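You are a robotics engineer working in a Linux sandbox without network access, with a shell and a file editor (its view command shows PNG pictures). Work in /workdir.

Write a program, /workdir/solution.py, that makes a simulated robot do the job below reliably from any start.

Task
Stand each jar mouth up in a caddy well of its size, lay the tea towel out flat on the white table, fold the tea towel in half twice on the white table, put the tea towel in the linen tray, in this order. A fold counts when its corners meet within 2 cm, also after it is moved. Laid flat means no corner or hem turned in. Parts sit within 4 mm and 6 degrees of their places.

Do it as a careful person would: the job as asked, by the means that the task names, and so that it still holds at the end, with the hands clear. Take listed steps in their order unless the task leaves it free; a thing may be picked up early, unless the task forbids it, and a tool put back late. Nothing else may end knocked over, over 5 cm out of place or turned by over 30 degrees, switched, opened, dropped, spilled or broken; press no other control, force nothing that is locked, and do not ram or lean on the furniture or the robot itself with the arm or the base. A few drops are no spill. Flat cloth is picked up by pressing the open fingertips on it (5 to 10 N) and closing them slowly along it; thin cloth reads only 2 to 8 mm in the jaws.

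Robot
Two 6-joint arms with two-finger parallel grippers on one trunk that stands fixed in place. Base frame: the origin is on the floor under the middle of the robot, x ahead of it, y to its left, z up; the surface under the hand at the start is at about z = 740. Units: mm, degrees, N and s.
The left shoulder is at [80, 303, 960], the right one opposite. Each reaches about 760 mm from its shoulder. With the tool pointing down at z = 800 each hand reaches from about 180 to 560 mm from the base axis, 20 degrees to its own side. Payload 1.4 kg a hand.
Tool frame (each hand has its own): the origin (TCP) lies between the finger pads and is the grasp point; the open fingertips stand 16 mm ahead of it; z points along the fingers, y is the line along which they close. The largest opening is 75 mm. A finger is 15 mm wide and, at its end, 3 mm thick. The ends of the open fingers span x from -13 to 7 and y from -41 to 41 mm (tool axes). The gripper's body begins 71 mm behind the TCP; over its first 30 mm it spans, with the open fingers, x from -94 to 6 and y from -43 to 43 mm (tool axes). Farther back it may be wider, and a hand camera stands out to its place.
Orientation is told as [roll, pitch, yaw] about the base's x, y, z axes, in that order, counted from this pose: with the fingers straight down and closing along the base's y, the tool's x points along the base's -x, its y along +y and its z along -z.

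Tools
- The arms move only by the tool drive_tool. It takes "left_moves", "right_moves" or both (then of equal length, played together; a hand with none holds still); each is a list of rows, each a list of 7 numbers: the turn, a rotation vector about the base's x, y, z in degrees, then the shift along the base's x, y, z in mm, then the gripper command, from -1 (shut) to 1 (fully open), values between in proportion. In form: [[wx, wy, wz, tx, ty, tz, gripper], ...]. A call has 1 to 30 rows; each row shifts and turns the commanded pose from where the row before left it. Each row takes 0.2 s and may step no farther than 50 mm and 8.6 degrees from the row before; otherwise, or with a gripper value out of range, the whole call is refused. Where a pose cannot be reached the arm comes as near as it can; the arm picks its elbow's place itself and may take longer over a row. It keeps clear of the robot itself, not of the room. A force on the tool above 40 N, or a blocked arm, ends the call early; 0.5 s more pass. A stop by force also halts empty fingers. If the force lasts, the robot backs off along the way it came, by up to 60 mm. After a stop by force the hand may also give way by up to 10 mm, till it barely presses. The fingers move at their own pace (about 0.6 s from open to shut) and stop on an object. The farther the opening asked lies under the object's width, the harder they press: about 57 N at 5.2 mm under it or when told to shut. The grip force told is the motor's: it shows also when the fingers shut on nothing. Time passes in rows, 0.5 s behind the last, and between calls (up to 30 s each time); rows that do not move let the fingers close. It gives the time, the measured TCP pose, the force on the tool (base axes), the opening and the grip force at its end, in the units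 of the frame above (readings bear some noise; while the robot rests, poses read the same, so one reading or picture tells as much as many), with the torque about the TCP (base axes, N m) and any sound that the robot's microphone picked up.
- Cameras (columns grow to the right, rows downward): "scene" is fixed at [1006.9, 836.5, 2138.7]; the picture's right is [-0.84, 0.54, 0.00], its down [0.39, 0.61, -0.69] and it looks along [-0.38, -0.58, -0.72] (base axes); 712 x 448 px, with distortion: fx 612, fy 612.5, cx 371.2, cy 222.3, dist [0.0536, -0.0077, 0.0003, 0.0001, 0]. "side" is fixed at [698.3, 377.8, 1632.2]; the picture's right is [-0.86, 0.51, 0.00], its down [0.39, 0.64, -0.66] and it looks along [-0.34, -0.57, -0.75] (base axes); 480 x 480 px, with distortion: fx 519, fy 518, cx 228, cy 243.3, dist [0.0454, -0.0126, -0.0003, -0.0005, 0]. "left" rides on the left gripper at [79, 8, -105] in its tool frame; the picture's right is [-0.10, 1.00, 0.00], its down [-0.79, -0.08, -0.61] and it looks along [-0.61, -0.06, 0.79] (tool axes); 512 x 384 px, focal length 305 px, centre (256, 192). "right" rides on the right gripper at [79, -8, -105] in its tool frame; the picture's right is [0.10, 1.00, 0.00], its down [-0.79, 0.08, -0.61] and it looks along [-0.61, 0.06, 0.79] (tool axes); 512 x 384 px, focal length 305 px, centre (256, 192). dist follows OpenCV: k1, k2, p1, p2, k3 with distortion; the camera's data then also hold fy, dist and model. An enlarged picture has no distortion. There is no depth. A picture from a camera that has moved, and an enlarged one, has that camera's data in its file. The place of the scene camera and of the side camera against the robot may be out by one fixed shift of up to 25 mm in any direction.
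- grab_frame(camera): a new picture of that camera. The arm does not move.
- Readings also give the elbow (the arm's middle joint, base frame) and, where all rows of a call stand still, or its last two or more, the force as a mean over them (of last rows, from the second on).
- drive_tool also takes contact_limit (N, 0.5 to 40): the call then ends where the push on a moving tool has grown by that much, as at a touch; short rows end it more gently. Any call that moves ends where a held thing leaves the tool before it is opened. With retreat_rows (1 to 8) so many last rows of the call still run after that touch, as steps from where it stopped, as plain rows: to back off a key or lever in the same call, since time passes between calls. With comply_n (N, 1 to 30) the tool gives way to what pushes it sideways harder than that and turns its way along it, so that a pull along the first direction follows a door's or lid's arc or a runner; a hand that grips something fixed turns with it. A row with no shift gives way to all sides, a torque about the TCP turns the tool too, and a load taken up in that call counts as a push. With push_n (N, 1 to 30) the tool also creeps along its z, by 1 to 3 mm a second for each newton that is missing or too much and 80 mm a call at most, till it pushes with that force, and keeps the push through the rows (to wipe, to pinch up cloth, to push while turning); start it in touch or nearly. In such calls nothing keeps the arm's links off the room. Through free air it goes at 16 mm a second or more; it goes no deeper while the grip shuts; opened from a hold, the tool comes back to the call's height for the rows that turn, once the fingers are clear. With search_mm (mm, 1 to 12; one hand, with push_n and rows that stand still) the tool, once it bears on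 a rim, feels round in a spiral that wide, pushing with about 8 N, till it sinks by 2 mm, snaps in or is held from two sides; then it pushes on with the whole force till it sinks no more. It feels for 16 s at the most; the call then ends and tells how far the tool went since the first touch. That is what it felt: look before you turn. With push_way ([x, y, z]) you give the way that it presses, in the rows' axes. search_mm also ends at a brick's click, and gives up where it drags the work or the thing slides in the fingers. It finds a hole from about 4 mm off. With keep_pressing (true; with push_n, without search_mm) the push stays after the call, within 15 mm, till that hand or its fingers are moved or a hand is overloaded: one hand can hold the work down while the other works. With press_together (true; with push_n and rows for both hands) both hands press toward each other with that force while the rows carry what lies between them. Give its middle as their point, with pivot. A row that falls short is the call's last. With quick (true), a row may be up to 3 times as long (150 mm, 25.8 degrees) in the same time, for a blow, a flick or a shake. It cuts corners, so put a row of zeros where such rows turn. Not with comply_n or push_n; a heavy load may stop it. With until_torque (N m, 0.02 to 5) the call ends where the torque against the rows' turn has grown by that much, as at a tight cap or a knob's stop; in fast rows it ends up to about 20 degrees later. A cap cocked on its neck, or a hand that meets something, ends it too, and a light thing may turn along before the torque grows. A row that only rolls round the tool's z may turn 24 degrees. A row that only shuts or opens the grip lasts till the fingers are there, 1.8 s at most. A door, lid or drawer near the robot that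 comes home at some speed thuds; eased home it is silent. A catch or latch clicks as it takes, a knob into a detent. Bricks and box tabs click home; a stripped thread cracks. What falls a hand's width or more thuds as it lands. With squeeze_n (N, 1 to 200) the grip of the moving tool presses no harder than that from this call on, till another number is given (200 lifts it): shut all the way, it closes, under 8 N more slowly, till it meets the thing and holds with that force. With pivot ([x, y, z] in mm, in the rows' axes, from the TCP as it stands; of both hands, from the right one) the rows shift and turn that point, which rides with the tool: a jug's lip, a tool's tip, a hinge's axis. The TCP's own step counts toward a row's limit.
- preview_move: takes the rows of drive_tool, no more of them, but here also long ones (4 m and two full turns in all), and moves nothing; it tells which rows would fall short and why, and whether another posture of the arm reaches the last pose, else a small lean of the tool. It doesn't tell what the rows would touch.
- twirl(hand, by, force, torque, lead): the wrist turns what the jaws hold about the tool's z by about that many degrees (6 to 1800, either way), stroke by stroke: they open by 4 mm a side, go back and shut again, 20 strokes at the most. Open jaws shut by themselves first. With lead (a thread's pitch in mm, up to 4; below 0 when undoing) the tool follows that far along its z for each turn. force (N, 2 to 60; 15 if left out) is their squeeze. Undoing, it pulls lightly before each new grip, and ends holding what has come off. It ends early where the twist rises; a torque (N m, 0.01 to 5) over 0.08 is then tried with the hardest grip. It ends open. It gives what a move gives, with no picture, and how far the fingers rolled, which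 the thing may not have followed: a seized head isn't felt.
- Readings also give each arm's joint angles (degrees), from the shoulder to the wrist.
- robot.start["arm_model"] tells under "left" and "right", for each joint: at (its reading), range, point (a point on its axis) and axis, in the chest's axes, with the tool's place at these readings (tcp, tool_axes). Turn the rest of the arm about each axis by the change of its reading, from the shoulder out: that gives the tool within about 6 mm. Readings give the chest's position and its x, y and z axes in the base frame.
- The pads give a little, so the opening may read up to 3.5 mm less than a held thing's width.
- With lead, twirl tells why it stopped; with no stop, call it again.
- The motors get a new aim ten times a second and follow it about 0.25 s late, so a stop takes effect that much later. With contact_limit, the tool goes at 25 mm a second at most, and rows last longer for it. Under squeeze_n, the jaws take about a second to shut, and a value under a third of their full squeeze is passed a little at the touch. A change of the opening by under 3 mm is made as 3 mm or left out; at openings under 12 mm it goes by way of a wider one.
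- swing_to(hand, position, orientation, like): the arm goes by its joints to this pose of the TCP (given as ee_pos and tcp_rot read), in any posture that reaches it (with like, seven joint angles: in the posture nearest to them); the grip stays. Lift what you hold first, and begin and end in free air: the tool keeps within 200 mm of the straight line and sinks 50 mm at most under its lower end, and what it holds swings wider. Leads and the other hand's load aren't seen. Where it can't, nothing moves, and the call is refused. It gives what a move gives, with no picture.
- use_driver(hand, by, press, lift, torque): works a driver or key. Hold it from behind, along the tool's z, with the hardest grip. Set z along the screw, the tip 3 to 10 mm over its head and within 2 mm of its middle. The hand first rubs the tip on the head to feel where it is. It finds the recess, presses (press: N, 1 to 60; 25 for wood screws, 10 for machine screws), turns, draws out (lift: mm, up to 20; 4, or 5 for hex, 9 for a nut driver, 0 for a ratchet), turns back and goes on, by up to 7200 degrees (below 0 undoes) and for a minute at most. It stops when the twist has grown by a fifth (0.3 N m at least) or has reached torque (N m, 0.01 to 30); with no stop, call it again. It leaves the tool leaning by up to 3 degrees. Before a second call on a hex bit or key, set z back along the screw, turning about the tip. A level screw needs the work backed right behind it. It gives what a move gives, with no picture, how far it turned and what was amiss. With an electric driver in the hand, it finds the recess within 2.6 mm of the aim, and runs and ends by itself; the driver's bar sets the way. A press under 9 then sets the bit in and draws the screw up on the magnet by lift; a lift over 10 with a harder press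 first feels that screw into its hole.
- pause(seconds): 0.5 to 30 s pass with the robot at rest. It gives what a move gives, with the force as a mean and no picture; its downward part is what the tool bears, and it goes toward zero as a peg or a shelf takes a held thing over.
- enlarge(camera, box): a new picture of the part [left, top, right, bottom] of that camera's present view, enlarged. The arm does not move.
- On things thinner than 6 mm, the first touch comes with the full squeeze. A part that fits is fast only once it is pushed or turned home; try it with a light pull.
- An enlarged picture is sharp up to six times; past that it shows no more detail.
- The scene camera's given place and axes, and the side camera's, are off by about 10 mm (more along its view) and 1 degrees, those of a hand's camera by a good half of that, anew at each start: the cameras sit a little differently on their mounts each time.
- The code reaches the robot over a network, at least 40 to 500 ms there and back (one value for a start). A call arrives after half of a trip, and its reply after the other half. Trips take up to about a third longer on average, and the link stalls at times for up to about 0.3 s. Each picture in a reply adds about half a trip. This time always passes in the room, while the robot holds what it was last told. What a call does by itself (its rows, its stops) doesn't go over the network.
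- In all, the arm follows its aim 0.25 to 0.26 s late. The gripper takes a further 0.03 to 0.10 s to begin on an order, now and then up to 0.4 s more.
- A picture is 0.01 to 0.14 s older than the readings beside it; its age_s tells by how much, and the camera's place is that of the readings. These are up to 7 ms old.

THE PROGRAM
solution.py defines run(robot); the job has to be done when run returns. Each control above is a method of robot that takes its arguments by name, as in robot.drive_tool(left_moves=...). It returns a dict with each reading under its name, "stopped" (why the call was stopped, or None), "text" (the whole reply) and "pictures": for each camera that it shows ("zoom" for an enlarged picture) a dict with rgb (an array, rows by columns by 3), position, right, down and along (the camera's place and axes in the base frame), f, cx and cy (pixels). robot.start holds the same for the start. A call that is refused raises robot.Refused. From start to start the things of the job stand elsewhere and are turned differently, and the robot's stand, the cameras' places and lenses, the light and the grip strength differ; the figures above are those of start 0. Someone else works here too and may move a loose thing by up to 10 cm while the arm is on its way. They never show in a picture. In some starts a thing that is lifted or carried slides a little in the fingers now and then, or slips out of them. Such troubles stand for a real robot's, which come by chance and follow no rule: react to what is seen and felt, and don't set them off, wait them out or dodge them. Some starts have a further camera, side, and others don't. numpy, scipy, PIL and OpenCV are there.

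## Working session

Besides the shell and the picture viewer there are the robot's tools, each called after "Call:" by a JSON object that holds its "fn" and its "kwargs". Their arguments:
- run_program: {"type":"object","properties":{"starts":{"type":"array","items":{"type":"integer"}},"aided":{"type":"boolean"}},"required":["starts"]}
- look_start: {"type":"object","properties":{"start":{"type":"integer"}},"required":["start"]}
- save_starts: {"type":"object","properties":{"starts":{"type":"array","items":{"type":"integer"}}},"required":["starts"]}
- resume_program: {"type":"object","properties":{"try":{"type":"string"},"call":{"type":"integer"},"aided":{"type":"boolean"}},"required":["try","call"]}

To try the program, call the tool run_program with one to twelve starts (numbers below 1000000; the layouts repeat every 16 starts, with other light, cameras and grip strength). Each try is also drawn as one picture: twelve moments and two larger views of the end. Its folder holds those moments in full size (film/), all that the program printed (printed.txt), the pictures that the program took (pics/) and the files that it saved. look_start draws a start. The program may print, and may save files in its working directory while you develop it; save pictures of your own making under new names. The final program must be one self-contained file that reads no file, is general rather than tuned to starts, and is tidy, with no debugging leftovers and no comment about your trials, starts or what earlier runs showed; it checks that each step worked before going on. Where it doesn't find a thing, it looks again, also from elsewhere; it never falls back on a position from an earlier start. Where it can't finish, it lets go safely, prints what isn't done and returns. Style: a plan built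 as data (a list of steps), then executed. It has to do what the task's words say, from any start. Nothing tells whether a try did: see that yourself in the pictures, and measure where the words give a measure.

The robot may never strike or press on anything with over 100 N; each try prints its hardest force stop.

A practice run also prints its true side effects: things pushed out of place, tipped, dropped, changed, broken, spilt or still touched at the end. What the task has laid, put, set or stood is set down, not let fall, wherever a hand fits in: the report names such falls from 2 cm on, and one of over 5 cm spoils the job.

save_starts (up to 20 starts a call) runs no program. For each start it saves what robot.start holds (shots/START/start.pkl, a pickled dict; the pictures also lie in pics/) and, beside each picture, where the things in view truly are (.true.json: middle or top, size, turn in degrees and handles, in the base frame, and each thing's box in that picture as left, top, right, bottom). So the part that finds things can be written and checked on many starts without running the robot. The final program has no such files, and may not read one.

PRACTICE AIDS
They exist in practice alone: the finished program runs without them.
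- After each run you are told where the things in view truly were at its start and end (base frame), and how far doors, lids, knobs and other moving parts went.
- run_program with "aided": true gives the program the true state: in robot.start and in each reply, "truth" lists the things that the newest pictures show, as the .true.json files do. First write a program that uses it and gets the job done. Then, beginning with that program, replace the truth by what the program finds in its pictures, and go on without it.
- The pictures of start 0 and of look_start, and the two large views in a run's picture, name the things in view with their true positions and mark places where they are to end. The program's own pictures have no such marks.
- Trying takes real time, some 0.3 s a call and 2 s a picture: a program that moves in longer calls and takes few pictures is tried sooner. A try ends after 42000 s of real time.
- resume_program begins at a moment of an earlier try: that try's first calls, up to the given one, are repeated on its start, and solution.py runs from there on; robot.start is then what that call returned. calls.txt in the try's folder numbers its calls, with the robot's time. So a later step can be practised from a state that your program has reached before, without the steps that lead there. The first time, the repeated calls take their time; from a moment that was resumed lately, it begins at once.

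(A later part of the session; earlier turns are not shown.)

View /workdir/view/a.png

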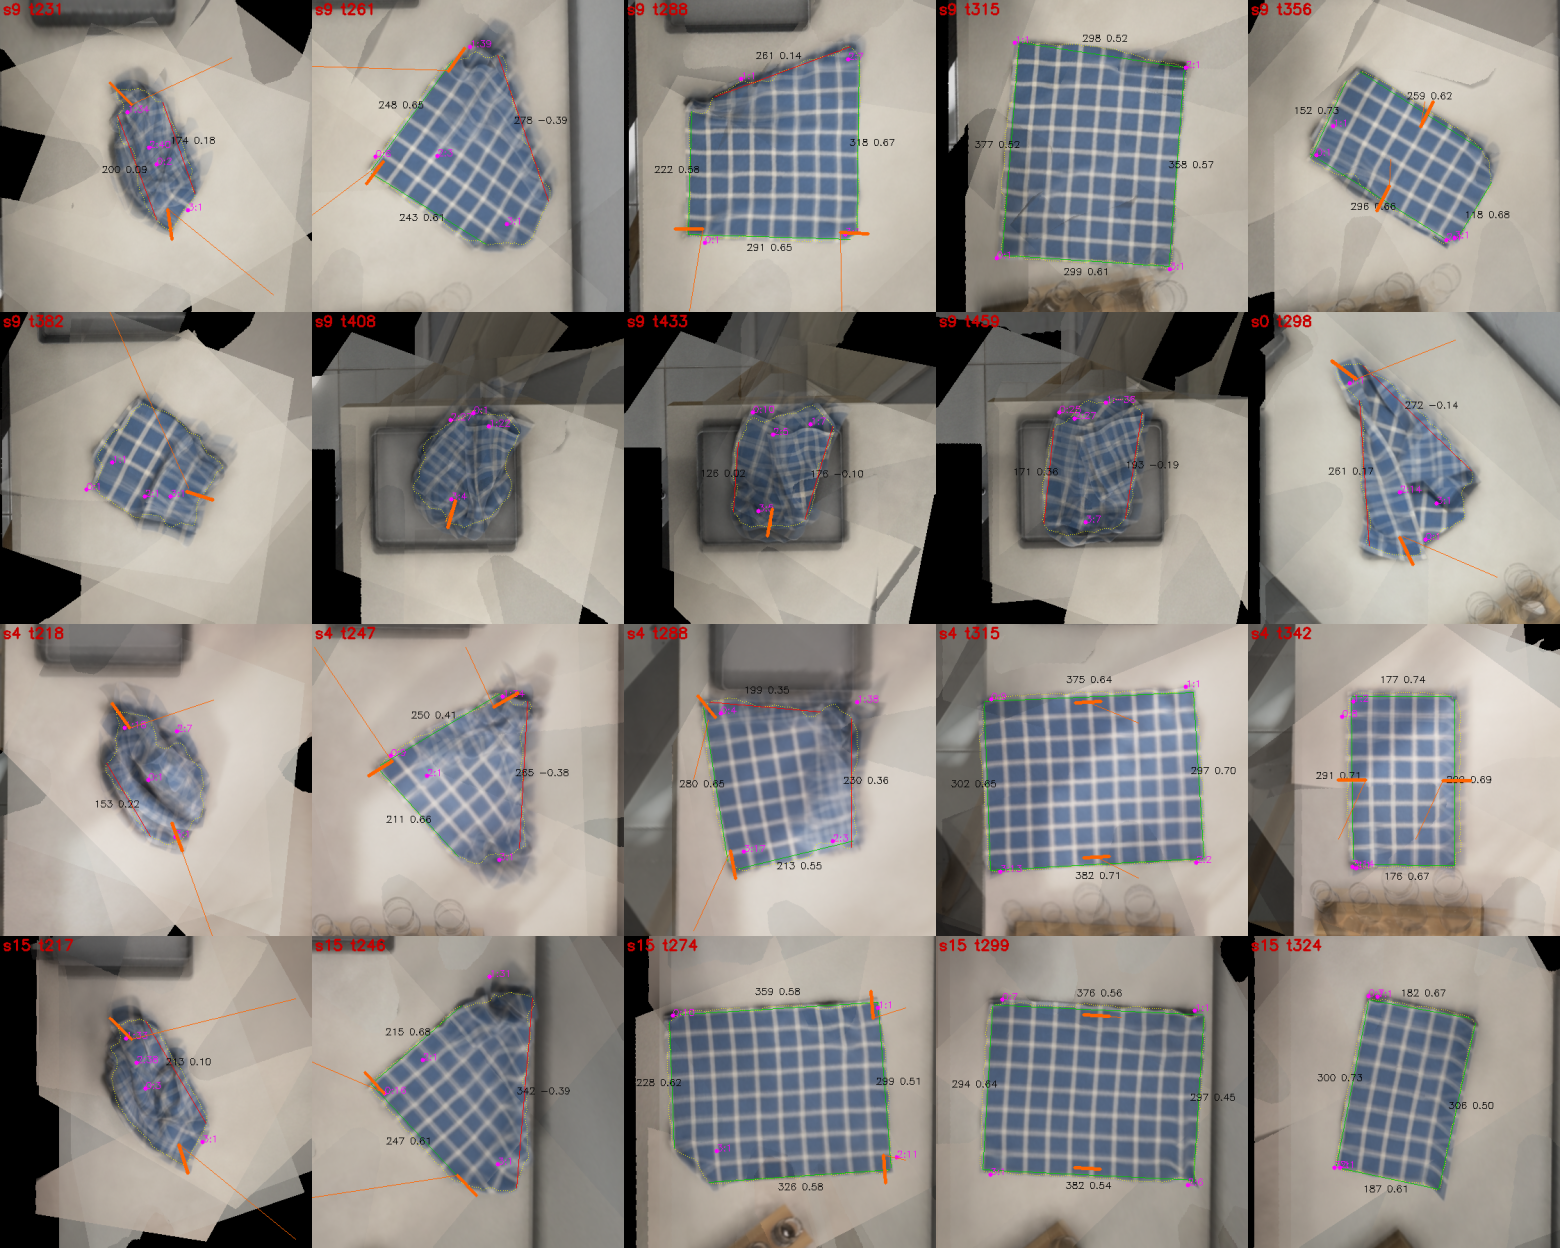

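```bash
cd /workdir
cat > /tmp/e.py <<'E'
import sys; sys.path.insert(0,'/workdir/dev'); from ed import *
between('72_towel_haul.py','@dataclass\nclass Pinch:','@dataclass\nclass Pull:','''@dataclass
class Pinch:
    """How the fingers take up cloth and put it down.

    They come down this far open, with their middle `lead` outward of the point at which they meet,
    press with `force`, and stay open by `bulk` at least when they have caught enough.
    `strictness` tells how much the direction in which they close matters, `within` how much the
    place does. They draw the cloth over the table by `drag` and let go at the height `drop`.
    """
    opening: float
    lead: float
    strictness: float
    within: float
    drop: float
    drag: float = 70.0
    force: float = 4.0
    bulk: float = 1.4


# A light pinch with both fingers on the cloth takes the top layer alone.
CORNER_PINCH = Pinch(opening=50, lead=25, strictness=3, within=6, drop=28)
TIP_PINCH = Pinch(opening=54, lead=27, strictness=0.5, within=10, drop=28)
PEELING_PINCH = Pinch(opening=42, lead=0, strictness=3, within=4, drop=25)
FIRST_FOLD_PINCH = Pinch(opening=46, lead=0, strictness=6, within=2.5, drop=13, drag=120)
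SECOND_FOLD_PINCH = Pinch(opening=56, lead=0, strictness=12, within=2.5, drop=15, drag=140, force=12, bulk=3)
TOWING_PINCH = Pinch(opening=54, lead=27, strictness=6, within=4, drop=16, force=8, bulk=3)


''')
sub('72_towel_haul.py',
("HOVER, NEAR, PINCH_FORCE = 70.0, 20.0, 4.0","HOVER, NEAR = 70.0, 20.0"),
("(abs(cant - self.kind.scoop * np.cos(flip)) < DEG))","(cant == 0))"),
("""        rig, arms = self.rig, list(self.paths)
        for attempt in range(4):
            self.press(arms, PINCH_FORCE + 1.5 * attempt)
""","""        rig, arms, kind = self.rig, list(self.paths), self.kind
        openings = np.append(np.linspace(kind.opening, 18.5, 4 + int(kind.force / 3)), [0, 0])
        shares = np.minimum(1.5 - 1.2 * openings / kind.opening, 1)
        for attempt in range(4):
            self.press(arms, kind.force + 1.5 * attempt)
"""),
("inward = -self.kind.lead * line","inward = -kind.lead * line"),
("np.outer([0.3, 0.55, 0.8, 1, 1, 1], arm","np.outer(shares, arm"),
("self.kind.opening * np.array([1, 0.8, 0.6, 0.4, 0, 0])):","openings):"),
("arm.width < 1.4]","arm.width < kind.bulk]"),
("rig.set_jaws(dict.fromkeys(arms, self.kind.opening))\n        raise","rig.set_jaws(dict.fromkeys(arms, kind.opening))\n        raise"),
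)
E
cat dev/ed.py; python3 /tmp/e.py; grep -n "class Box" -A32 src/00_head.py src/35_calib.py | head -60; grep -n "def rectangle_outline" -A14 src/*.py; grep -n "^TRAY\|^TABLE_HALF" src/*.py; sed -n 73,77p src/55_survey.py; sed -n 102,109p src/55_survey.py
```

```text
def sub(p,*pairs):
    p='/workdir/src/'+p.removeprefix('src/') if not p.startswith('/') else p; s=open(p).read()
    for a,b in pairs:
        assert s.count(a)==1,(p,a,s.count(a)); s=s.replace(a,b)
    open(p,'w').write(s)
def between(p,start,end,new):
    """replace from `start` up to (not including) `end` (None: to the end)"""
    p='/workdir/src/'+p.removeprefix('src/') if not p.startswith('/') else p; s=open(p).read()
    assert s.count(start)==1,(p,start,s.count(start)); i=s.index(start); j=s.index(end,i+1) if end else len(s)
    open(p,'w').write(s[:i]+new+s[j:])
src/35_calib.py:23:def rectangle_outline(half, z, step, mix, inset=4.0, is_rim=False):
src/35_calib.py-24-    points, normals = [], []
src/35_calib.py-25-    for axis, sign in itertools.product((0, 1), (-1, 1)):
src/35_calib.py-26-        for t in np.arange(inset - half[1 - axis], half[1 - axis] - inset, step):
src/35_calib.py-27-            points.append(np.roll([sign * half[axis], t], axis))
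src/35_calib.py-28-            normals.append(np.roll([sign, 0], axis))
src/35_calib.py-29-    return Outline(at_height(points, z), at_height(normals, 0.0), mix, is_rim)
src/35_calib.py-30-
src/35_calib.py-31-
src/35_calib.py-32-def well_outline():
src/35_calib.py-33-    ring = heading(np.arange(0, 2 * np.pi, np.pi / 16))
src/35_calib.py-34-    points = [radius * ring + [x, 0, CADDY_TOP] for x, radius in zip(WELL_PLACES, WELL_RADII)]
src/35_calib.py-35-    return Outline(np.vstack(points), np.vstack([-ring] * 4), (1, 0, 0))
src/35_calib.py-36-
src/35_calib.py-37-
src/35_calib.py:5:TABLE_HALF = np.array([465.0, 290.0])
src/35_calib.py:6:TRAY_HALF, TRAY_TOP, TRAY_FLOOR = np.array([127.5, 107.5]), TABLE_Z + 25, TABLE_Z + 4
def table_points(table, step=90):
    points = table.to_room(at_height(square_steps(TABLE_HALF[0], step), TABLE_Z))
    return points[table.outside(points) < 0]


def locate_tray(station, views):
    room = station.room
    clarity, place = find_tray(views, room.table, room.caddy)
    if clarity < 0.3:
        raise Trouble("the linen tray is not in sight")
    room.tray = Landmark.tray(place)
```

```bash
cd /workdir; grep -c FIRST_FOLD_PINCH src/72_towel_haul.py; cp src/74_towel_steps.py /tmp/74_old.py
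cat > /tmp/e.py <<'E'
import sys; sys.path.insert(0,'/workdir/dev'); from ed import *
F='74_towel_steps.py'
between(F,'GRIP_ALONG, GRIP_INWARD, DRAG','def round_shoulder','''GRIP_ALONG, GRIP_INWARD, CREASE_ROLL = 31.0, 13.0, 3.0


def reach_cost(room, arm, points):
    """Roughly how awkward it is for a hand to work at some points."""
    radius = norm((points - arm.base)[..., :2])
    free = [room.free_space(at_height(points, z)) - needed for z, needed in ((TABLE_Z + 50, 25), (TRUNK_BOTTOM, 35))]
    return 3 * np.exp(-np.min([*free, (625 - radius) / 3, (radius - 190) / 2], axis=0).clip(min=-200) / 15)


def working_cost(room, arms, points):
    """Roughly how awkward it is for one or two hands to work at their points at the same time."""
    cost = sum(reach_cost(room, arm, spots) for arm, spots in zip(arms, points))
    if len(arms) == 2:
        forearms = ([(spots + share * (arm.base - spots))[..., :2] for share in (0, 0.22, 0.45)]
                    for arm, spots in zip(arms, points))
        cost += 3 * np.exp((190 - np.min([norm(a - b) for a, b in itertools.product(*forearms)], axis=0)) / 35)
    return cost


def towing_cost(room, edges, ways):
    """How far from straight the way into the tray is for an edge of the towel that faces some way."""
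    ahead = at_height(room.tray.middle - edges, 0.0)
    bends = wrap(bearing(ahead) - bearing(ways)), wrap(bearing(ahead) - bearing(room.tray.axes[:, 1]), np.pi)
    return 8 * np.square(bends).sum(axis=0) + norm(ahead) / 300


def best_places(room, outline, facing, cost_of, count=5):
    """Poses (cost, middle, axes) for a shape on the table: clear of all else, and little turned.

    The outline is given in the shape's own axes, which now have the heading `facing`. `cost_of`
    is handed a function that places such points in all poses, and gives the further cost of each.
    """
    middles, axes = table_points(room.table, 20), turn_about(2, np.arange(0, 360, 10) * DEG)
    middles = middles[room.open_table(middles) > 70]

    def placed(points):
        return middles[:, None, None] + at_height(points, 0.0) @ np.swapaxes(axes, 1, 2)

    costs = 3 * np.exp((12 - room.open_table(placed(outline)).min(axis=-1)) / 15)
    costs += 1.5 * wrap(bearing(axes[..., 0]) - facing) ** 2 + cost_of(placed)
    for _ in range(count if len(middles) else 0):
        spot, turn = np.unravel_index(costs.argmin(), costs.shape)
        yield costs[spot, turn], middles[spot], axes[turn]
        costs[np.outer(norm(middles - middles[spot]) < 50, axes[:, :, 0] @ axes[turn, :, 0] > 0.9)] = np.inf


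def laying_track(start, end, way, hang, kind):
    """Lifts cloth that hangs this far clear of the table, halts there, then trails it down taut along `way`."""
    shares = np.array([[1], [0.78], [0.53], [0.28], [0.08], [0]])
    descent = end - (hang * shares ** 1.5 + kind.drag * shares) * way + (kind.drop + (hang + 25 - kind.drop) * shares) * UP
    rise = np.array([[0, 0], [0.02, 0.12], [0.22, 0.45], [0.58, 0.8], [1, 1]])
    return np.vstack([start + (descent[0] - start) * rise[:, [0, 0, 1]], descent])


''')
between(F,'def laying_pulls','def corner_grip','''def laying_pulls(arms, grips, outwards, along, track, way, span=None):
    """The pulls that take a held line along a track and turn it across `way`, and a cost for crossed arms."""
    track, swivel = round_shoulder(arms[0], track) if len(arms) == 1 else (track, 0.0)
    places, turn = (grips - grips.mean(axis=0)) @ along, swivel + wrap(bearing(left_of(way)) - bearing(along) - swivel)
    parted = places * span / np.ptp(places) if span else places
    turns, is_past_top = np.interp(np.arange(len(track)), [1, TOP], [0, turn]), np.arange(len(track)) > TOP
    line = heading(bearing(along) + turns)
    pulls = [Pull(arm, track + line * np.where(is_past_top, late, early)[:, None], bearing(outward) + turns,
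                  (12 if span else 28) * way + 6 * np.sign(late) * line[-1] + 11 * UP)
             for arm, outward, early, late in zip(arms, outwards, places, parted)]
    return pulls, np.exp(5 * (line @ unit(arms[0].base - arms[-1].base)).max())


def lays(station, grips, outwards, along, size, kind, span=None):
    """Ways to pinch the towel at some points, lift it and lay it on the table with the held line leading.

    The cloth comes to lie left of that line, which runs `along`, and is expected to have this size,
    along the line and across it. With a `span`, two hands pull it taut and part by that much at most.
    """
    room, front, options = station.room, size[1] / 2, []
    hang = np.hypot(size[1], size[0] / 2 * (len(grips) == 1)) - (GRIP_INWARD if span else 5)
    outline = rectangle_outline((front + kind.drag / 2, size[0] / 2), 0, 40, None, 0).points - [0.2 * kind.drag, 0, 0]

    def cost_of(arms, placed):
        stops = np.array([front, -front, front - hang - kind.drag])
        sides = np.linspace(-0.5, 0.5, len(arms)) * (span or np.ptp(grips @ along))
        cost = working_cost(room, arms, [placed([(x, y) for x in stops]) for y in sides]).sum(axis=-1)
        ends = placed([(front - 15, 0), (15 - front, 0)])
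        if kind is SECOND_FOLD_PINCH:
            cost += towing_cost(room, ends[..., 0, :], ends[..., 0, :] - ends[..., 1, :])
        elif kind is not FIRST_FOLD_PINCH and (size[0] > size[1] or len(arms) == 1):
            cost += 2 * working_cost(room, station.arms, [ends, ends[..., ::-1, :]]).min(axis=-1)
        return cost

    for arms in itertools.permutations(station.arms, len(grips)):
        for placing, middle, axes in best_places(room, outline, bearing(along) - np.pi / 2, partial(cost_of, arms)):
            way = axes[:, 0]
            track = laying_track(grips.mean(axis=0), middle + (front - 18) * way, way, hang, kind)
            pulls, crossing = laying_pulls(arms, grips, outwards, along, track, way, span)
            options.append((working_cost(room, arms, grips) + placing + crossing, pulls, kind, bool(span)))
    return options


''')
between(F,'def folds(','@dataclass\nclass Shape','''def folds(station, towel, kind):
    """Ways to halve the towel's length: lifted by its middle line, it hangs and lies down folded."""
    options, (width, length) = [], towel.size
    shares = np.array([[0.05], [0.95]] if kind is FIRST_FOLD_PINCH else [[0.5]])
    for side in np.argsort(side_lengths(towel.corners))[:2]:
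        first, second, third, fourth = np.roll(towel.corners, -side, axis=0)
        start, end = (first + fourth) / 2, (second + third) / 2
        along = unit(end - start)
        grips = start + shares * (end - start) + CREASE_ROLL * left_of(along)
        options += lays(station, grips, [left_of(along)] * len(grips), along, (width, length / 2), kind)
    return options


def stowings(station, towel, closed_side):
    """Ways to tow the folded towel over the rim into the tray, by the middle of the crease on one side."""
    room, options = station.room, []
    middles = (towel.corners + np.roll(towel.corners, -1, axis=0)) / 2
    edge = middles[(unit(middles - towel.middle) @ closed_side).argmax()]
    outward, half = unit(edge - middles.mean(axis=0)), norm(edge - middles.mean(axis=0))
    grip = edge - GRIP_ALONG * outward + (room.tray.outside(edge) < 0) * (TRAY_FLOOR - TABLE_Z) * UP
    shares, heights = [0, 0.04, 0.11, 0.27, 0.46, 0.64, 0.79, 0.91, 1], [0, 12, 30, 47, 47, 46, 40, 30, TOWING_PINCH.drop]
    for arm, quarter in itertools.product(station.arms, range(4)):
        way = heading(room.tray.place[2] + quarter * np.pi / 2)
        end = at_height(room.tray.middle, TRAY_FLOOR) + (half - GRIP_ALONG + 10) * way
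        curve = CubicHermiteSpline([0, 1], [grip, end], norm(end - grip) * np.array([outward, way]))
        turn = wrap(bearing(way) - bearing(outward))
        headings = bearing(outward) + np.interp(shares, [0.05, 0.7], [0, turn])
        pull = Pull(arm, curve(shares) + np.outer(heights, UP), headings, 5 * way + 10 * UP)
        cost = reach_cost(room, arm, pull.track[[0, -1]]).sum() + 8 * turn ** 2 + 4 * (quarter % 2 == 0)
        options.append((cost, [pull], TOWING_PINCH))
    return options


''')
between(F,'@dataclass\nclass Shape',None,'''@dataclass
class Shape:
    """The least and the greatest short and long sides of an oblong, and how ragged it may be."""
    least: tuple
    most: tuple
    raggedness: float

    def fits(self, towel):
        return (towel.sides > self.least).all() and (towel.sides < self.most).all() and towel.raggedness < self.raggedness


FLAT = Shape((299, 377), (325, 404), 16)
HALVED = Shape((175, 295), (203, 325), 18)
QUARTERED = Shape((125, 165), (175, 215), 22)


class TowelWork:
    """The steps with the towel. After each haul it is looked at anew."""

    def __init__(self, station):
        self.station, self.held, self.leading_side = station, np.zeros((0, 3)), None

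    @cached_property
    def towel(self):
        return see_towel(self.station, self.station.room.towel)

    def haul(self, choices):
        """Carries out the best haul from the first list of ways that has a feasible one."""
        station, towel = self.station, self.towel
        haul = next(filter(None, (best_haul(station, options) for options in choices)), None)
        del self.towel
        if not haul:
            raise Trouble("the tea towel is out of reach")
        self.held, station.room.towel = np.zeros((0, 3)), table_points(station.room.table)[:, :2]
        try:
            haul.run(towel)
        except Trouble:
            station.let_go()
            return
        self.held = at_height([pull.track[-1] for pull in haul.pulls], TABLE_Z)
        self.leading_side = unit(at_height(sum(pull.sweep for pull in haul.pulls), 0.0))
        near = np.vstack([np.linspace(pull.track[TOP + 2:], haul.pulls[0].track[TOP + 2:], 6) for pull in haul.pulls])
        station.room.towel = surroundings(near, 45)[:, :2]

    def spread(self):
        best_area = self.towel.area if len(self.held) else 0.0
        for _ in range(10):
            if FLAT.fits(self.towel):
                return
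            peeling = self.towel.area < min(1.05 * best_area, 0.7 * TOWEL_AREA)
            best_area = 0.0 if peeling else self.towel.area
            self.haul(spreads(self.station, self.towel, self.held, peeling))
        if not FLAT.fits(self.towel):
            raise Trouble("the tea towel does not come to lie flat")

    def fold(self, kind, before, after):
        for _ in range(4):
            if before.fits(self.towel):
                self.haul([folds(self.station, self.towel, kind)])
        if not after.fits(self.towel):
            raise Trouble("the corners of the fold do not meet")

    def stow(self):
        station, room = self.station, self.station.room
        for _ in range(4):
            locate_tray(station, station.overlook(station.arms, room.tray.middle + square_steps(240, 60)))
            self.haul([stowings(station, self.towel, self.leading_side)])
            locate_tray(station, self.towel.views)
            if not QUARTERED.fits(self.towel):
                raise Trouble("the folds have come apart")
            if room.tray.outside(self.towel.outline).max() < 0:
                return
        raise Trouble("the tea towel does not lie within the tray")


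''')
sub('70_towel_see.py',('''    @property
    def size(self):
        """The width and the length."""
        return np.sort(side_lengths(self.corners).reshape(2, 2).mean(axis=0))
''','''    @property
    def sides(self):
        """The lengths of the sides, in two pairs of a short and a long one."""
        return np.sort(side_lengths(self.corners).reshape(2, 2))
'''))
sub(F,("[], towel.size","[], towel.sides.mean(axis=0)"))
sub('00_head.py',("from scipy.linalg","from scipy.interpolate import CubicHermiteSpline\nfrom scipy.linalg"))
sub('80_plan.py',("towel.fold, FLAT","towel.fold, FIRST_FOLD_PINCH, FLAT"),("towel.fold, HALVED","towel.fold, SECOND_FOLD_PINCH, HALVED"))
sub('/workdir/dev/t34.py',("folds(st,tw,True)","folds(st,tw,FIRST_FOLD_PINCH)"),("folds(st,tw,False)","folds(st,tw,SECOND_FOLD_PINCH)"))
E
python3 /tmp/e.py && python3 build.py x_full.py; grep -n "room.towel\|from_towel" src/*.py; grep -n "def square_steps" -A5 src/*.py; cd dev; (timeout 550 python3 t34.py 0 2 4 6 > /tmp/a.txt 2>&1 &) ; timeout 550 python3 t34.py 11 13 5 7; sleep 5; cat /tmp/a.txt
```

```text
1
2928 lines
src/42_jars_see.py:115:        scores *= (room.free_space(middles) > 5) & (room.from_towel(middles) > 20)
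src/42_jars_see.py:143:    return feet[(room.table.outside(feet) < 100) & (room.caddy.outside(feet) > 10) & (room.from_towel(feet) > 12)][:count]
src/45_room.py:23:    def from_towel(self, points):
src/55_survey.py:119:    room.towel = Towel(room, views).footprint
src/60_jar_plan.py:96:        spots = spots[(room.open_table(spots) > 60) & (room.from_towel(spots) > 50) & (norm(spots - room.caddy.middle) < 450)]
src/62_jar_move.py:109:            gaps = np.minimum(self.gaps(path), self.room.from_towel(feet) - self.kind.radius + rise)
src/62_jar_move.py:205:                         self.room.open_table(spots) - 30, self.room.from_towel(spots) - 30], axis=0)
src/70_towel_see.py:179:            room.towel = near
src/74_towel_steps.py:204:        return see_towel(self.station, self.station.room.towel)
src/74_towel_steps.py:213:        self.held, station.room.towel = np.zeros((0, 3)), table_points(station.room.table)[:, :2]
src/74_towel_steps.py:222:        station.room.towel = surroundings(near, 45)[:, :2]
src/42_jars_see.py:88:def square_steps(reach, step):
src/42_jars_see.py-89-    steps = np.arange(-round(reach / step), round(reach / step) + 1) * step
src/42_jars_see.py-90-    return at_height(np.stack(np.meshgrid(steps, steps), axis=-1).reshape(-1, 2), 0.0)
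src/42_jars_see.py-91-
src/42_jars_see.py-92-
src/42_jars_see.py-93-def fit_jar(views, kind, foot, known):
11 [442. -55.] 0
   tips c17 g38 [462 382] w90 turn-88 l:l10 t-0 r:l30 t-15 11s
   hem c11 g77 [316 285] w160 turn-58 l:l30 t0 r:l30 t0 6s
   fold1 c3 g81 [559 231] w-10 turn10 r:l20 t0 l:l10 t-0 9s
   fold2 c0 g999 [442 185] w-90 turn10 l:l10 t0 5s
   tray c2 g999 [ 442 -109] w-90 turn-0 l:l10 t0 1s
13 [  61. -564.] -45
   tips NONE 10s
   fetch c1 g999 [ 432 -115] w70 turn46 r:l10 t-0 7s
   tips c4 g48 [ 561 -136] w40 turn60 r:l0 t-15 l:l20 t-15 15s
   hem c11 g86 [ 276 -397] w-150 turn42 l:l10 t-0 r:l10 t0 13s
   fold1 c3 g93 [ 534 -238] w10 turn-20 r:l10 t0 l:l30 t0 9s
   fold2 c1 g999 [ 319 -340] w-130 turn-50 r:l10 t-0 5s
   tray c2 g999 [  22 -602] w-135 turn-5 r:l10 t0 3s
5 [ 392. -455.] 0
   tips c6 g77 [297 -98] w-170 turn50 l:l40 t-15 r:l20 t0 12s
   hem c8 g95 [668   5] w0 turn42 r:l40 t-15 l:l40 t0 6s
   fold1 c2 g46 [551 -15] w0 turn0 r:l10 t0 l:l10 t0 10s
   fold2 c1 g999 [ 392 -214] w-90 turn0 r:l10 t0 4s
   tray c1 g999 [ 392 -509] w-90 turn-0 r:l0 t0 2s
7 [ 392. -405.] 0
   tips c5 g52 [297  58] w170 turn41 l:l40 t0 r:l20 t15 11s
   hem c5 g92 [668  -5] w0 turn62 r:l10 t0 l:l20 t-0 7s
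   fold1 c1 g75 [550  -5] w0 turn0 r:l10 t-0 l:l10 t0 8s
   fold2 c0 g999 [392 -64] w-90 turn-0 l:l10 t-0 4s
   tray c1 g999 [ 392 -459] w-90 turn-0 r:l0 t0 2s
0 [  26. -528.] -45
   tips NONE 12s
   fetch c4 g999 [ 306 -475] w-100 turn63 r:l30 t0 4s
   tips c4 g46 [ 512 -115] w40 turn50 r:l10 t0 l:l10 t0 20s
   hem NONE 14s
2 [ 392. -355.] 0
   tips c2 g58 [606 -18] w-10 turn27 r:l10 t0 l:l30 t-0 11s
   hem c9 g94 [256   5] w180 turn62 l:l40 t-0 r:l0 t0 7s
   fold1 c1 g75 [551   5] w0 turn-0 r:l10 t-0 l:l10 t0 9s
   fold2 c0 g999 [392 -94] w-90 turn-0 l:l10 t-0 5s
   tray c1 g999 [ 392 -409] w-90 turn-0 r:l0 t0 2s
4 [ 442. -405.] 0
   tips c5 g68 [305 -64] w180 turn28 l:l30 t0 r:l20 t0 12s
   hem c8 g91 [678  -4] w0 turn52 r:l40 t0 l:l40 t-0 7s
   fold1 c2 g42 [561  -5] w0 turn-0 r:l10 t0 l:l0 t0 9s
   fold2 c1 g999 [ 422 -184] w-90 turn-0 r:l20 t-0 5s
   tray c1 g999 [ 442 -459] w-90 turn-0 r:l0 t0 1s
6 [ 392. -405.] 0
   tips c2 g64 [606  18] w10 turn11 r:l10 t0 l:l10 t-0 11s
   hem c8 g79 [256  -5] w180 turn42 l:l10 t-15 r:l20 t0 7s
   fold1 c1 g75 [551  -5] w0 turn0 r:l10 t-0 l:l10 t0 9s
   fold2 c1 g999 [ 392 -184] w-90 turn0 r:l10 t-0 4s
   tray c1 g999 [ 391 -459] w-90 turn-0 r:l0 t0 2s
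```

```bash
cd /workdir/dev; cat > t38.py <<'E'
from t34 import *
s=int(sys.argv[1]); st=fake_station(s); st.room.jars=[Jar(kind_for(w),well_foot(st.room.caddy,w),w) for w in range(4)]
print(st.room.table.place,st.room.caddy.place)
e=np.array([512,-115,740.]); w=heading(40*DEG); l=left_of(w); P=np.array([e+l*y-w*x for x,y in((0,-245),(0,245),(240,55),(198,0),(240,-55))]); tw=poly_towel(st,P)
for cost,pulls,kind,sp in sorted(hem_spreads(st,tw,P[1],P[2],CORNER_PINCH),key=lambda o:o[0]):
    h=Haul(st,pulls,kind,sp); print('%.0f'%cost,'%.0f'%h.cost,[(p.arm.name[0],p.track[[0,TOP,-1],:2].astype(int).tolist()) for p in pulls], round(h.mutual_gap) if np.isfinite(h.cost) and len(h.paths)>1 else '')
    if h.cost>1e3:
        for p in pulls:
            h.paths={}; c,path=h.steer(p)
            if path is not None: print('     ',p.arm.name,'%.0f'%c,'slack %.1f@%d'%(p.arm.slack(path).min()/DEG,p.arm.slack(path).argmin()),'jump %.0f'%(abs(np.diff(path,axis=0)).max()/DEG),'clear %.0f@%d'%(st.room.clearance(p.arm,path,50).min(),st.room.clearance(p.arm,path,50).argmin()))
            else: print('     ',p.arm.name,'unreachable')
E
python3 t38.py 0
```

```text
[ 323.   -373.      0.79] [533.   -22.    -0.84]
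46 inf [('l', [[358, 33], [410, -9], [58, -282]]), ('r', [[310, -199], [563, -192], [233, -491]])] 
      left unreachable
      right 2 slack 12.5@36 jump 7 clear 25@6
50 inf [('l', [[358, 33], [510, -64], [116, -272]]), ('r', [[310, -199], [629, -271], [252, -508]])] 
      left unreachable
      right 2 slack 12.9@36 jump 9 clear 25@6
55 inf [('l', [[358, 33], [452, 32], [100, -240]]), ('r', [[310, -199], [605, -149], [275, -449]])] 
      left unreachable
      right 2 slack 17.5@36 jump 8 clear 25@6
63 inf [('l', [[358, 33], [577, -154], [153, -290]]), ('r', [[310, -199], [658, -378], [246, -547]])] 
      left unreachable
      right 4 slack 14.7@36 jump 9 clear 15@36
64 inf [('l', [[358, 33], [410, -66], [58, -339]]), ('r', [[310, -199], [563, -248], [233, -548]])] 
      left unreachable
      right 2 slack 12.4@36 jump 7 clear 23@71
412 1035 [('r', [[358, 33], [280, -407], [704, -271]]), ('l', [[310, -199], [199, -183], [611, -14]])] -31
      right 3 slack 9.7@30 jump 8 clear 25@6
      left 1020 slack 3.1@60 jump 12 clear -14@3
424 inf [('r', [[358, 33], [280, -463], [704, -327]]), ('l', [[310, -199], [199, -239], [611, -71]])] 
      right 4 slack 12.3@30 jump 9 clear 19@76
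      left unreachable
432 1050 [('r', [[358, 33], [320, -396], [672, -124]]), ('l', [[310, -199], [167, -214], [497, 85]])] -31
      right 8 slack 9.6@60 jump 7 clear 8@66
      left 1028 slack -2.7@63 jump 13 clear -14@3
432 1031 [('r', [[358, 33], [163, -480], [604, -420]]), ('l', [[310, -199], [122, -245], [557, -151]])] -31
      right 4 slack 4.6@29 jump 14 clear 23@72
      left 1012 slack 4.2@27 jump 10 clear -14@3
436 1051 [('r', [[358, 33], [193, -495], [545, -223]]), ('l', [[310, -199], [40, -313], [370, -13]])] -74
      right 3 slack 5.6@12 jump 13 clear 24@6
      left 1007 slack 10.5@0 jump 10 clear -14@3
```

```bash
cd /workdir
cat > /tmp/e.py <<'E'
import sys; sys.path.insert(0,'/workdir/dev'); from ed import *
F='74_towel_steps.py'
sub(F,("(TRUNK_BOTTOM, 35))]","(TRUNK_BOTTOM + 25, 35))]"),
("""    outline = rectangle_outline((front + kind.drag / 2, size[0] / 2), 0, 40, None, 0).points - [0.2 * kind.drag, 0, 0]
""","""    ahead, behind = max(0.3 * kind.drag, 0), max(0.7 * kind.drag, -60)
    outline = rectangle_outline((front + (ahead + behind) / 2, size[0] / 2), 0, 40, None, 0).points + [(ahead - behind) / 2, 0, 0]
"""),
("""    for hem in sorted(towel.hems(), key=lambda hem: hem.flaw):
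        if hem.alignment > 0.28 and 220 < norm(hem.end - hem.start) < 1.05 * TOWEL_LENGTH and is_new(hem.start, hem.end):
            yield hem_spreads(station, towel, hem.start, hem.end, PEELING_PINCH if peeling else CORNER_PINCH)
""","""    for drag, hem in itertools.product((CORNER_PINCH.drag, 20, -70), sorted(towel.hems(), key=lambda hem: hem.flaw)):
        if hem.alignment > 0.28 and 220 < norm(hem.end - hem.start) < 1.05 * TOWEL_LENGTH and is_new(hem.start, hem.end):
            yield hem_spreads(station, towel, hem.start, hem.end, replace(PEELING_PINCH if peeling else CORNER_PINCH, drag=drag))
"""))
sub('00_head.py',("import dataclass","import dataclass, replace"))
sub('/workdir/dev/t34.py',("best_haul(st,hem_spreads(st,tw,P[1],P[2],CORNER_PINCH)) or best_haul(st,hem_spreads(st,tw,P[4],P[0],CORNER_PINCH))","next(filter(None,(best_haul(st,hem_spreads(st,tw,P[a],P[b],replace(CORNER_PINCH,drag=d))) for d in (70,20,-70) for a,b in ((1,2),(4,0)))),None)"),("'c%.0f g%.0f'%(h.cost,","'d%.0f c%.0f g%.0f'%(h.kind.drag,h.cost,"))
sub('/workdir/dev/x_full.py',("True,9","True,10"),("""        FLAT.least,FLAT.raggedness=(290,365),16
        HALVED.least,HALVED.most,HALVED.raggedness=(150,275),(225,340),30
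""","""        FLAT.raggedness=18
        HALVED.least,HALVED.most,HALVED.raggedness=(170,285),(215,335),25
"""))
E
python3 /tmp/e.py && python3 build.py x_full.py; cd dev; (timeout 550 python3 t34.py 0 1 3 8  > /tmp/a.txt 2>&1 &) ; timeout 550 python3 t34.py 9 10 12 14 15; sleep 20; cat /tmp/a.txt; cat fake.py | head -50
```

```text
2929 lines
9 [ 342. -355.] 0
   tips d70 c5 g83 [287  68] w170 turn20 l:l20 t-0 r:l10 t0 6s
   hem d70 c6 g92 [658   4] w0 turn62 r:l10 t0 l:l20 t-0 3s
   fold1 d120 c1 g78 [561   5] w0 turn0 r:l10 t0 l:l10 t-0 5s
   fold2 d140 c0 g999 [342 -34] w-90 turn0 l:l10 t-0 3s
   tray d70 c1 g999 [ 341 -409] w-90 turn-0 r:l0 t0 1s
10 [ 392. -355.] 0
   tips d70 c5 g76 [297  48] w170 turn20 l:l20 t-0 r:l20 t0 6s
   hem d70 c5 g96 [668   4] w0 turn62 r:l10 t0 l:l30 t-0 3s
   fold1 d120 c1 g75 [551   5] w0 turn0 r:l10 t0 l:l10 t0 5s
   fold2 d140 c0 g999 [392 -54] w-90 turn-0 l:l10 t-0 3s
   tray d70 c1 g999 [ 392 -409] w-90 turn0 r:l0 t0 1s
12 [ 342. -355.] 0
   tips d70 c6 g48 [287  48] w170 turn24 l:l20 t0 r:l0 t0 5s
   hem d70 c6 g93 [658   4] w0 turn62 r:l10 t0 l:l20 t-0 3s
   fold1 d120 c1 g78 [561   5] w0 turn0 r:l10 t0 l:l10 t-0 5s
   fold2 d140 c1 g999 [342 -94] w-90 turn-0 l:l10 t-0 2s
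   tray d70 c1 g999 [ 342 -409] w-90 turn-0 r:l0 t0 1s
14 [ 392. -355.] 0
   tips d70 c5 g49 [297  68] w170 turn16 l:l20 t-0 r:l10 t0 5s
   hem d70 c5 g92 [668   5] w0 turn62 r:l10 t0 l:l20 t-0 3s
   fold1 d120 c1 g75 [551   5] w0 turn0 r:l10 t0 l:l10 t0 5s
   fold2 d140 c0 g999 [392 -74] w-90 turn0 l:l10 t-0 2s
   tray d70 c1 g999 [ 392 -409] w-90 turn-0 r:l0 t0 1s
15 [ 292. -455.] 0
   tips d70 c6 g57 [257 -78] w-170 turn46 l:l10 t0 r:l10 t0 5s
   hem d70 c7 g88 [628   5] w0 turn42 r:l20 t-15 l:l30 t0 7s
   fold1 d120 c1 g69 [550 -15] w0 turn0 r:l10 t0 l:l0 t-0 5s
   fold2 d140 c1 g999 [ 312 -194] w-90 turn0 r:l10 t0 2s
   tray d70 c2 g999 [ 292 -509] w-90 turn0 r:l10 t0 1s
0 [  26. -528.] -45
   tips NONE 6s
   fetch d70 c4 g999 [ 306 -475] w-100 turn63 r:l30 t0 2s
   tips d70 c8 g184 [ 345 -248] w-140 turn50 l:l10 t0 r:l10 t-15 7s
   hem NONE 19s
1 [ 442. -355.] 0
   tips d70 c4 g78 [327  68] w170 turn6 l:l20 t-0 r:l20 t0 5s
   hem d70 c4 g85 [678   5] w0 turn62 r:l10 t0 l:l30 t-0 3s
   fold1 d120 c1 g78 [561   5] w0 turn-0 r:l10 t0 l:l10 t0 5s
   fold2 d140 c0 g999 [442 -14] w-90 turn0 l:l10 t-0 2s
   tray d70 c1 g999 [ 441 -409] w-90 turn0 r:l0 t0 1s
3 [ 442. -355.] 0
   tips d70 c3 g78 [636   1] w-10 turn5 r:l10 t0 l:l20 t-0 5s
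   hem d70 c16 g73 [286   5] w180 turn62 l:l40 t45 r:l0 t0 3s
   fold1 d120 c1 g78 [560   5] w0 turn0 r:l10 t-0 l:l10 t-0 4s
   fold2 d140 c1 g999 [422 -74] w-90 turn0 l:l20 t0 2s
   tray d70 c1 g999 [ 442 -409] w-90 turn-0 r:l0 t0 1s
8 [ 392. -405.] 0
   tips d70 c5 g77 [297  58] w170 turn12 l:l20 t0 r:l10 t0 6s
   hem d70 c5 g92 [668  -5] w0 turn62 r:l10 t0 l:l20 t-0 3s
   fold1 d120 c1 g75 [550  -5] w0 turn0 r:l10 t-0 l:l10 t0 5s
   fold2 d140 c0 g999 [392 -84] w-90 turn0 l:l10 t-0 2s
   tray d70 c1 g999 [ 392 -459] w-90 turn-0 r:l0 t0 1s
"""Smoke test: a kinematic stand-in robot that draws only the caddy."""
import sys,os,runpy,pickle,numpy as np,cv2
sys.path.insert(0,'/workdir/dev'); import sol,truth,t14
from scipy.spatial.transform import Rotation
class R:
    class Refused(Exception): pass
    def __init__(s,n):
        s.start=pickle.load(open(f'/workdir/shots/{n}/start.pkl','rb')); s.start['truth']=truth.things(n); s.r={k:v for k,v in s.start.items() if k!='pictures'}
        s.arms={h:sol.Arm(h,s.r) for h in('left','right')}; s.pose={h:a.forward(a.read) for h,a in s.arms.items()}
        if len(sys.argv)>2: s.pose={a.name:a.forward(a.aim) for a in pickle.load(open('/workdir/'+sys.argv[2],'rb'))[0].arms}
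        s.room=t14.fake_station(n).room; s.r['text']=''
        c=s.start['truth'][0]; s.cad=sol.Landmark.caddy([*c['centre'][:2],np.radians(c['yaw']+90)])
    def drive_tool(s,**k):
        for h in s.arms:
            p,R_=s.pose[h]
            for row in k.get(h+'_moves',[]):
                assert np.linalg.norm(row[:3])<=8.6 and np.linalg.norm(row[3:6])<=50,row
                p=p+row[3:6]; R_=sol.from_rotvec(np.radians(row[:3]))@R_; s.r[h+'_width']=(row[6]+1)*37.5; s.r['time']+=.2
            s.r[h+'_width']=max(s.r[h+'_width'],2)
            for j in s.room.jars:
                if abs(s.r[h+'_width']-(2*j.kind.radius-14))<.1: s.r[h+'_width']=2*j.kind.radius-1
            s.pose[h]=p,R_; s.r[h+'_ee_pos']=p; s.r[h+'_tcp_rot']=Rotation.from_matrix(R_@np.diag([-1,1,-1])).as_euler('xyz',degrees=True)
        return dict(s.r)
    def enlarge(s,camera,box=None):
        P=dict(s.start['pictures'][camera]); H,W=P['rgb'].shape[:2]; P.pop('dist',0)
        if camera in s.arms:
            p,R_=s.pose[camera]; a,b=sol.CAMERA_MOUNT[camera]; P['position']=p+R_@a; P['right'],P['down'],P['along']=(R_@b).T
        if box:
            z=min(W/(box[2]-box[0]),H/(box[3]-box[1])); P['f']*=z; P['cx']=W/2+(P['cx']-(box[0]+box[2])/2)*z; P['cy']=H/2+(P['cy']-(box[1]+box[3])/2)*z
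        im=np.full((H,W,3),120,np.uint8)
        def poly(X,c):
            d=(X-P['position'])@np.array([P['right'],P['down'],P['along']]).T
            if d[:,2].min()>10: cv2.fillPoly(im,[((d[:,:2]/d[:,2:]*P['f']+[P['cx']-.5,P['cy']-.5])*16).astype(np.int32)],c,cv2.LINE_AA,4)
        def line(X,c,w):
            d=(X-P['position'])@np.array([P['right'],P['down'],P['along']]).T
            if d[:,2].min()>10: cv2.polylines(im,[((d[:,:2]/d[:,2:]*P['f']+[P['cx']-.5,P['cy']-.5])*16).astype(np.int32)],True,c,max(1,int(w*P['f']/d[:,2].mean())),cv2.LINE_AA,4)
        for u in np.linspace(-465,465,7)[:-1]:
            for v in np.linspace(-290,290,5)[:-1]: poly(s.room.table.to_room(np.array([[u,v,740],[u+155,v,740],[u+155,v+145,740],[u,v+145,740]])),(210,210,210))
        line(s.room.tray.corners-[0,0,10],(60,60,60),12)
        TW=sol.Landmark([*s.room.table.middle[:2],.1],np.array([150.,190]),741,[]); poly(TW.corners,(80,105,140))
        for u in np.arange(-150,170,48):
            line(TW.to_room(np.array([[u*.8,-190,741],[u*.8,190,741.]])),(200,200,200),6); line(TW.to_room(np.array([[-150,u,741],[150,u,741.]])),(200,200,200),6)
        poly(s.cad.corners,(210,160,90))
        for j in s.room.jars:
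            for z,r in j.kind.rings: line(j.foot+sol.at_height(r*sol.heading(np.arange(0,6.28,.2)),z),(90,90,90),.7)
        for X in s.cad.outlines[0].points.reshape(4,-1,3): poly(s.cad.to_room(X),(90,70,40))
        P['rgb']=im; return {'pictures':{('zoom' if box else camera):P},'stopped':None}
    grab_frame=enlarge
    def swing_to(s,**k): return dict(s.r)
    pause=swing_to
```

```bash
cd /workdir; mkdir -p /tmp/fk_start4 && cd /tmp/fk_start4 && timeout 500 python3 /workdir/dev/fake.py 4 2>&1 | tail -5; tail -25 /workdir/dev/fake.py | head -12; ls -t /tmp/*start*/out.txt | head -1 | xargs tail -15 | cut -c1-220
```

```text
        if box:
            z=min(W/(box[2]-box[0]),H/(box[3]-box[1])); P['f']*=z; P['cx']=W/2+(P['cx']-(box[0]+box[2])/2)*z; P['cy']=H/2+(P['cy']-(box[1]+box[3])/2)*z
        im=np.full((H,W,3),120,np.uint8)
        def poly(X,c):
            d=(X-P['position'])@np.array([P['right'],P['down'],P['along']]).T
            if d[:,2].min()>10: cv2.fillPoly(im,[((d[:,:2]/d[:,2:]*P['f']+[P['cx']-.5,P['cy']-.5])*16).astype(np.int32)],c,cv2.LINE_AA,4)
        def line(X,c,w):
            d=(X-P['position'])@np.array([P['right'],P['down'],P['along']]).T
            if d[:,2].min()>10: cv2.polylines(im,[((d[:,:2]/d[:,2:]*P['f']+[P['cx']-.5,P['cy']-.5])*16).astype(np.int32)],True,c,max(1,int(w*P['f']/d[:,2].mean())),cv2.LINE_AA,4)
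        for u in np.linspace(-465,465,7)[:-1]:
            for v in np.linspace(-290,290,5)[:-1]: poly(s.room.table.to_room(np.array([[u,v,740],[u+155,v,740],[u+155,v+145,740],[u,v+145,740]])),(210,210,210))
        line(s.room.tray.corners-[0,0,10],(60,60,60),12)
[216 272s r103 c99] SAVED t216 after call 216
[216 272s r103 c99] see_towel ('t216', 'area 0.96 seen 1.00 rag 5', 'sides', array([385., 302., 380., 300.]), 'true', [150, 209, 134, 131, 100, 283], array([ 3., 27., 25.,  1.]), 'err', array([216.,  71., 178., 150.]), 0
[216 272s r103 c99] SAVED step2 after call 216
[216 272s r103 c99] STEP fold the tea towel in half
[216 272s r121 c117] best_haul None
[216 272s r121 c117] STEP FAILED the tea towel is out of reach
[218 279s r121 c117] STEP lay the tea towel out flat
[224 287s r123 c119] SAVED t224 after call 224
[224 287s r123 c119] see_towel ('t224', 'area 0.96 seen 1.00 rag 4', 'sides', array([384., 303., 381., 302.]), 'true', [150, 209, 134, 131, 100, 283], array([ 3., 27., 25.,  1.]), 'err', array([216.,  71., 177., 151.]), 
[224 287s r123 c119] SAVED step2 after call 224
[224 287s r123 c119] STEP fold the tea towel in half
[224 287s r132 c128] best_haul None
[224 287s r132 c128] STEP FAILED the tea towel is out of reach
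Not done: fold the tea towel in half; fold the tea towel in half again; put the tea towel in the linen tray (the tea towel is out of reach).
[226 296s r132 c128] END maxrss 314
```

```bash
cd /workdir; cat > /tmp/e.py <<'E'
import sys; sys.path.insert(0,'/workdir/dev'); from ed import *
F='74_towel_steps.py'
sub(F,("""    def fold(self, kind, before, after):
        for _ in range(4):
            if before.fits(self.towel):
                self.haul([folds(self.station, self.towel, kind)])
""","""    def fold(self, kind, before, after):
        \"\"\"Folds the towel; where it lies too awkwardly for that, it is laid out anew first.\"\"\"
        station = self.station
        for _ in range(4):
            if before.fits(self.towel):
                self.haul(itertools.chain([folds(station, self.towel, kind)], spreads(station, self.towel, self.held)))
"""),("def spreads(station, towel, held, peeling):","def spreads(station, towel, held, peeling=False):"))
sub('/workdir/dev/fake.py',("[*s.room.table.middle[:2],.1]","[*(s.room.table.middle[:2]-[80,-60]),1.6]"))
E
python3 /tmp/e.py; cp dev/x_full.py dev/x_smoke.py; cat >> dev/x_smoke.py <<'E'
_h=TowelWork.haul; _n=[0]
def _haul(s,c): _h(s,c); _n[0]+=1
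TowelWork.haul=_haul
Shape.fits=lambda s,t:s is [None,FLAT,HALVED,QUARTERED,QUARTERED][min(_n[0],4)]
MAX_HAULS=4
E
python3 build.py x_smoke.py; cd /tmp/fk_start4 && timeout 550 python3 /workdir/dev/fake.py 4 2>&1 | tail -5; ls -t /tmp/*start*/out.txt | head -1 | xargs sed -n '/STEP lay/,$p' | grep -v "SAVED\|follow\|send" | cut -c1-160; cd /workdir; python3 build.py x_full.py
```

```text
2936 lines
[176 221s r31 c34] STEP lay the tea towel out flat
[182 229s r32 c36] see_towel ('t182', 'area 0.95 seen 1.00 rag 5', 'sides', array([304., 379., 300., 379.]), 'true', [150, 209, 134, 131, 100, 283], array([ 3.,
[182 229s r40 c44] best_haul ('c23.6 gap31 l [ 307 -166]>[298 107] r [ 627 -153]>[ 359 -238]', [])
[187 243s r40 c44] has_moved False (54, 0)
[194 260s r41 c45] pinch ('c23.6 gap31 l [ 307 -166]>[298 107] r [ 627 -153]>[ 359 -238]', [(2, 0.1, array([ -2.,   4., -22.])), (2, 0.1, array([  8.,  12., -31
[197 278s r41 c45] advance (351, 351, [2, 2])
[200 288s r41 c45] carry ([(2, array([ 0.,  0., -0.])), (2, array([-0.,  0., -0.]))], [[504, -91, 743], [428, -219, 767], [553, -176, 765], [557, 32, 741]])
[204 293s r41 c45] release ([[504, -91, 743], [428, -219, 767], [553, -176, 765], [557, 32, 741]], 0.27)
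[210 297s r43 c46] see_towel ('t210', 'area 0.95 seen 1.00 rag 6', 'sides', array([301., 379., 303., 381.]), 'true', [150, 209, 134, 131, 100, 283], array([ 3.,
[210 297s r43 c46] STEP fold the tea towel in half
[210 297s r48 c52] best_haul ('c1.5 gap70 r [ 465 -156]>[ 560 -137] l [455 115]>[560 134]', ['FIRST_FOLD_PINCH'])
[215 310s r49 c52] has_moved False (25, 0)
[215 310s r49 c52] has_moved False (274, 0)
[222 323s r50 c53] pinch ('c1.5 gap70 r [ 465 -156]>[ 560 -137] l [455 115]>[560 134]', [(2, 0.1, array([ -2.,  -0., -14.])), (2, 0.1, array([ -2.,   1., -14.])
[226 336s r50 c53] carry ([(2, array([-0., -0., -0.])), (2, array([ 0.,  0., -0.]))], [[504, -91, 743], [428, -219, 767], [553, -176, 765], [557, 32, 741]])
[230 343s r50 c53] release ([[504, -91, 743], [428, -219, 767], [553, -176, 765], [557, 32, 741]], 0.27)
[236 350s r51 c55] see_towel ('t236', 'area 0.95 seen 1.00 rag 5', 'sides', array([301., 379., 301., 379.]), 'true', [150, 209, 134, 131, 100, 283], array([ 3.,
[236 350s r51 c55] STEP fold the tea towel in half again
[236 350s r54 c58] best_haul ('c1.1 gap999 l [466 -20]>[ 477 -113]', ['SECOND_FOLD_PINCH'])
[282 426s r55 c58] pinch TROUBLE the fingers do not catch the towel
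[282 426s r55 c58] run TROUBLE the fingers do not catch the towel
[291 435s r56 c60] see_towel ('t291', 'area 0.96 seen 1.00 rag 4', 'sides', array([305., 381., 302., 381.]), 'true', [150, 209, 134, 131, 100, 283], array([ 3.,
[291 435s r56 c60] STEP put the tea towel in the linen tray
[295 439s r58 c62] best_haul ('c25.0 gap999 r [622 -15]>[ 448 -574]', ['TOWING_PINCH'])
[341 530s r58 c62] pinch TROUBLE the fingers do not catch the towel
[341 530s r58 c62] run TROUBLE the fingers do not catch the towel
[349 539s r60 c63] see_towel ('t349', 'area 0.95 seen 1.00 rag 8', 'sides', array([301., 380., 302., 380.]), 'true', [150, 209, 134, 131, 100, 283], array([ 3.,
[353 545s r61 c64] ENOUGH
[353 545s r61 c64] END maxrss 360
2931 lines
```

```bash
cd /workdir; df -h /workdir | tail -1
```

```text
/dev/vda        252G  5.1G   77G   7% /
```

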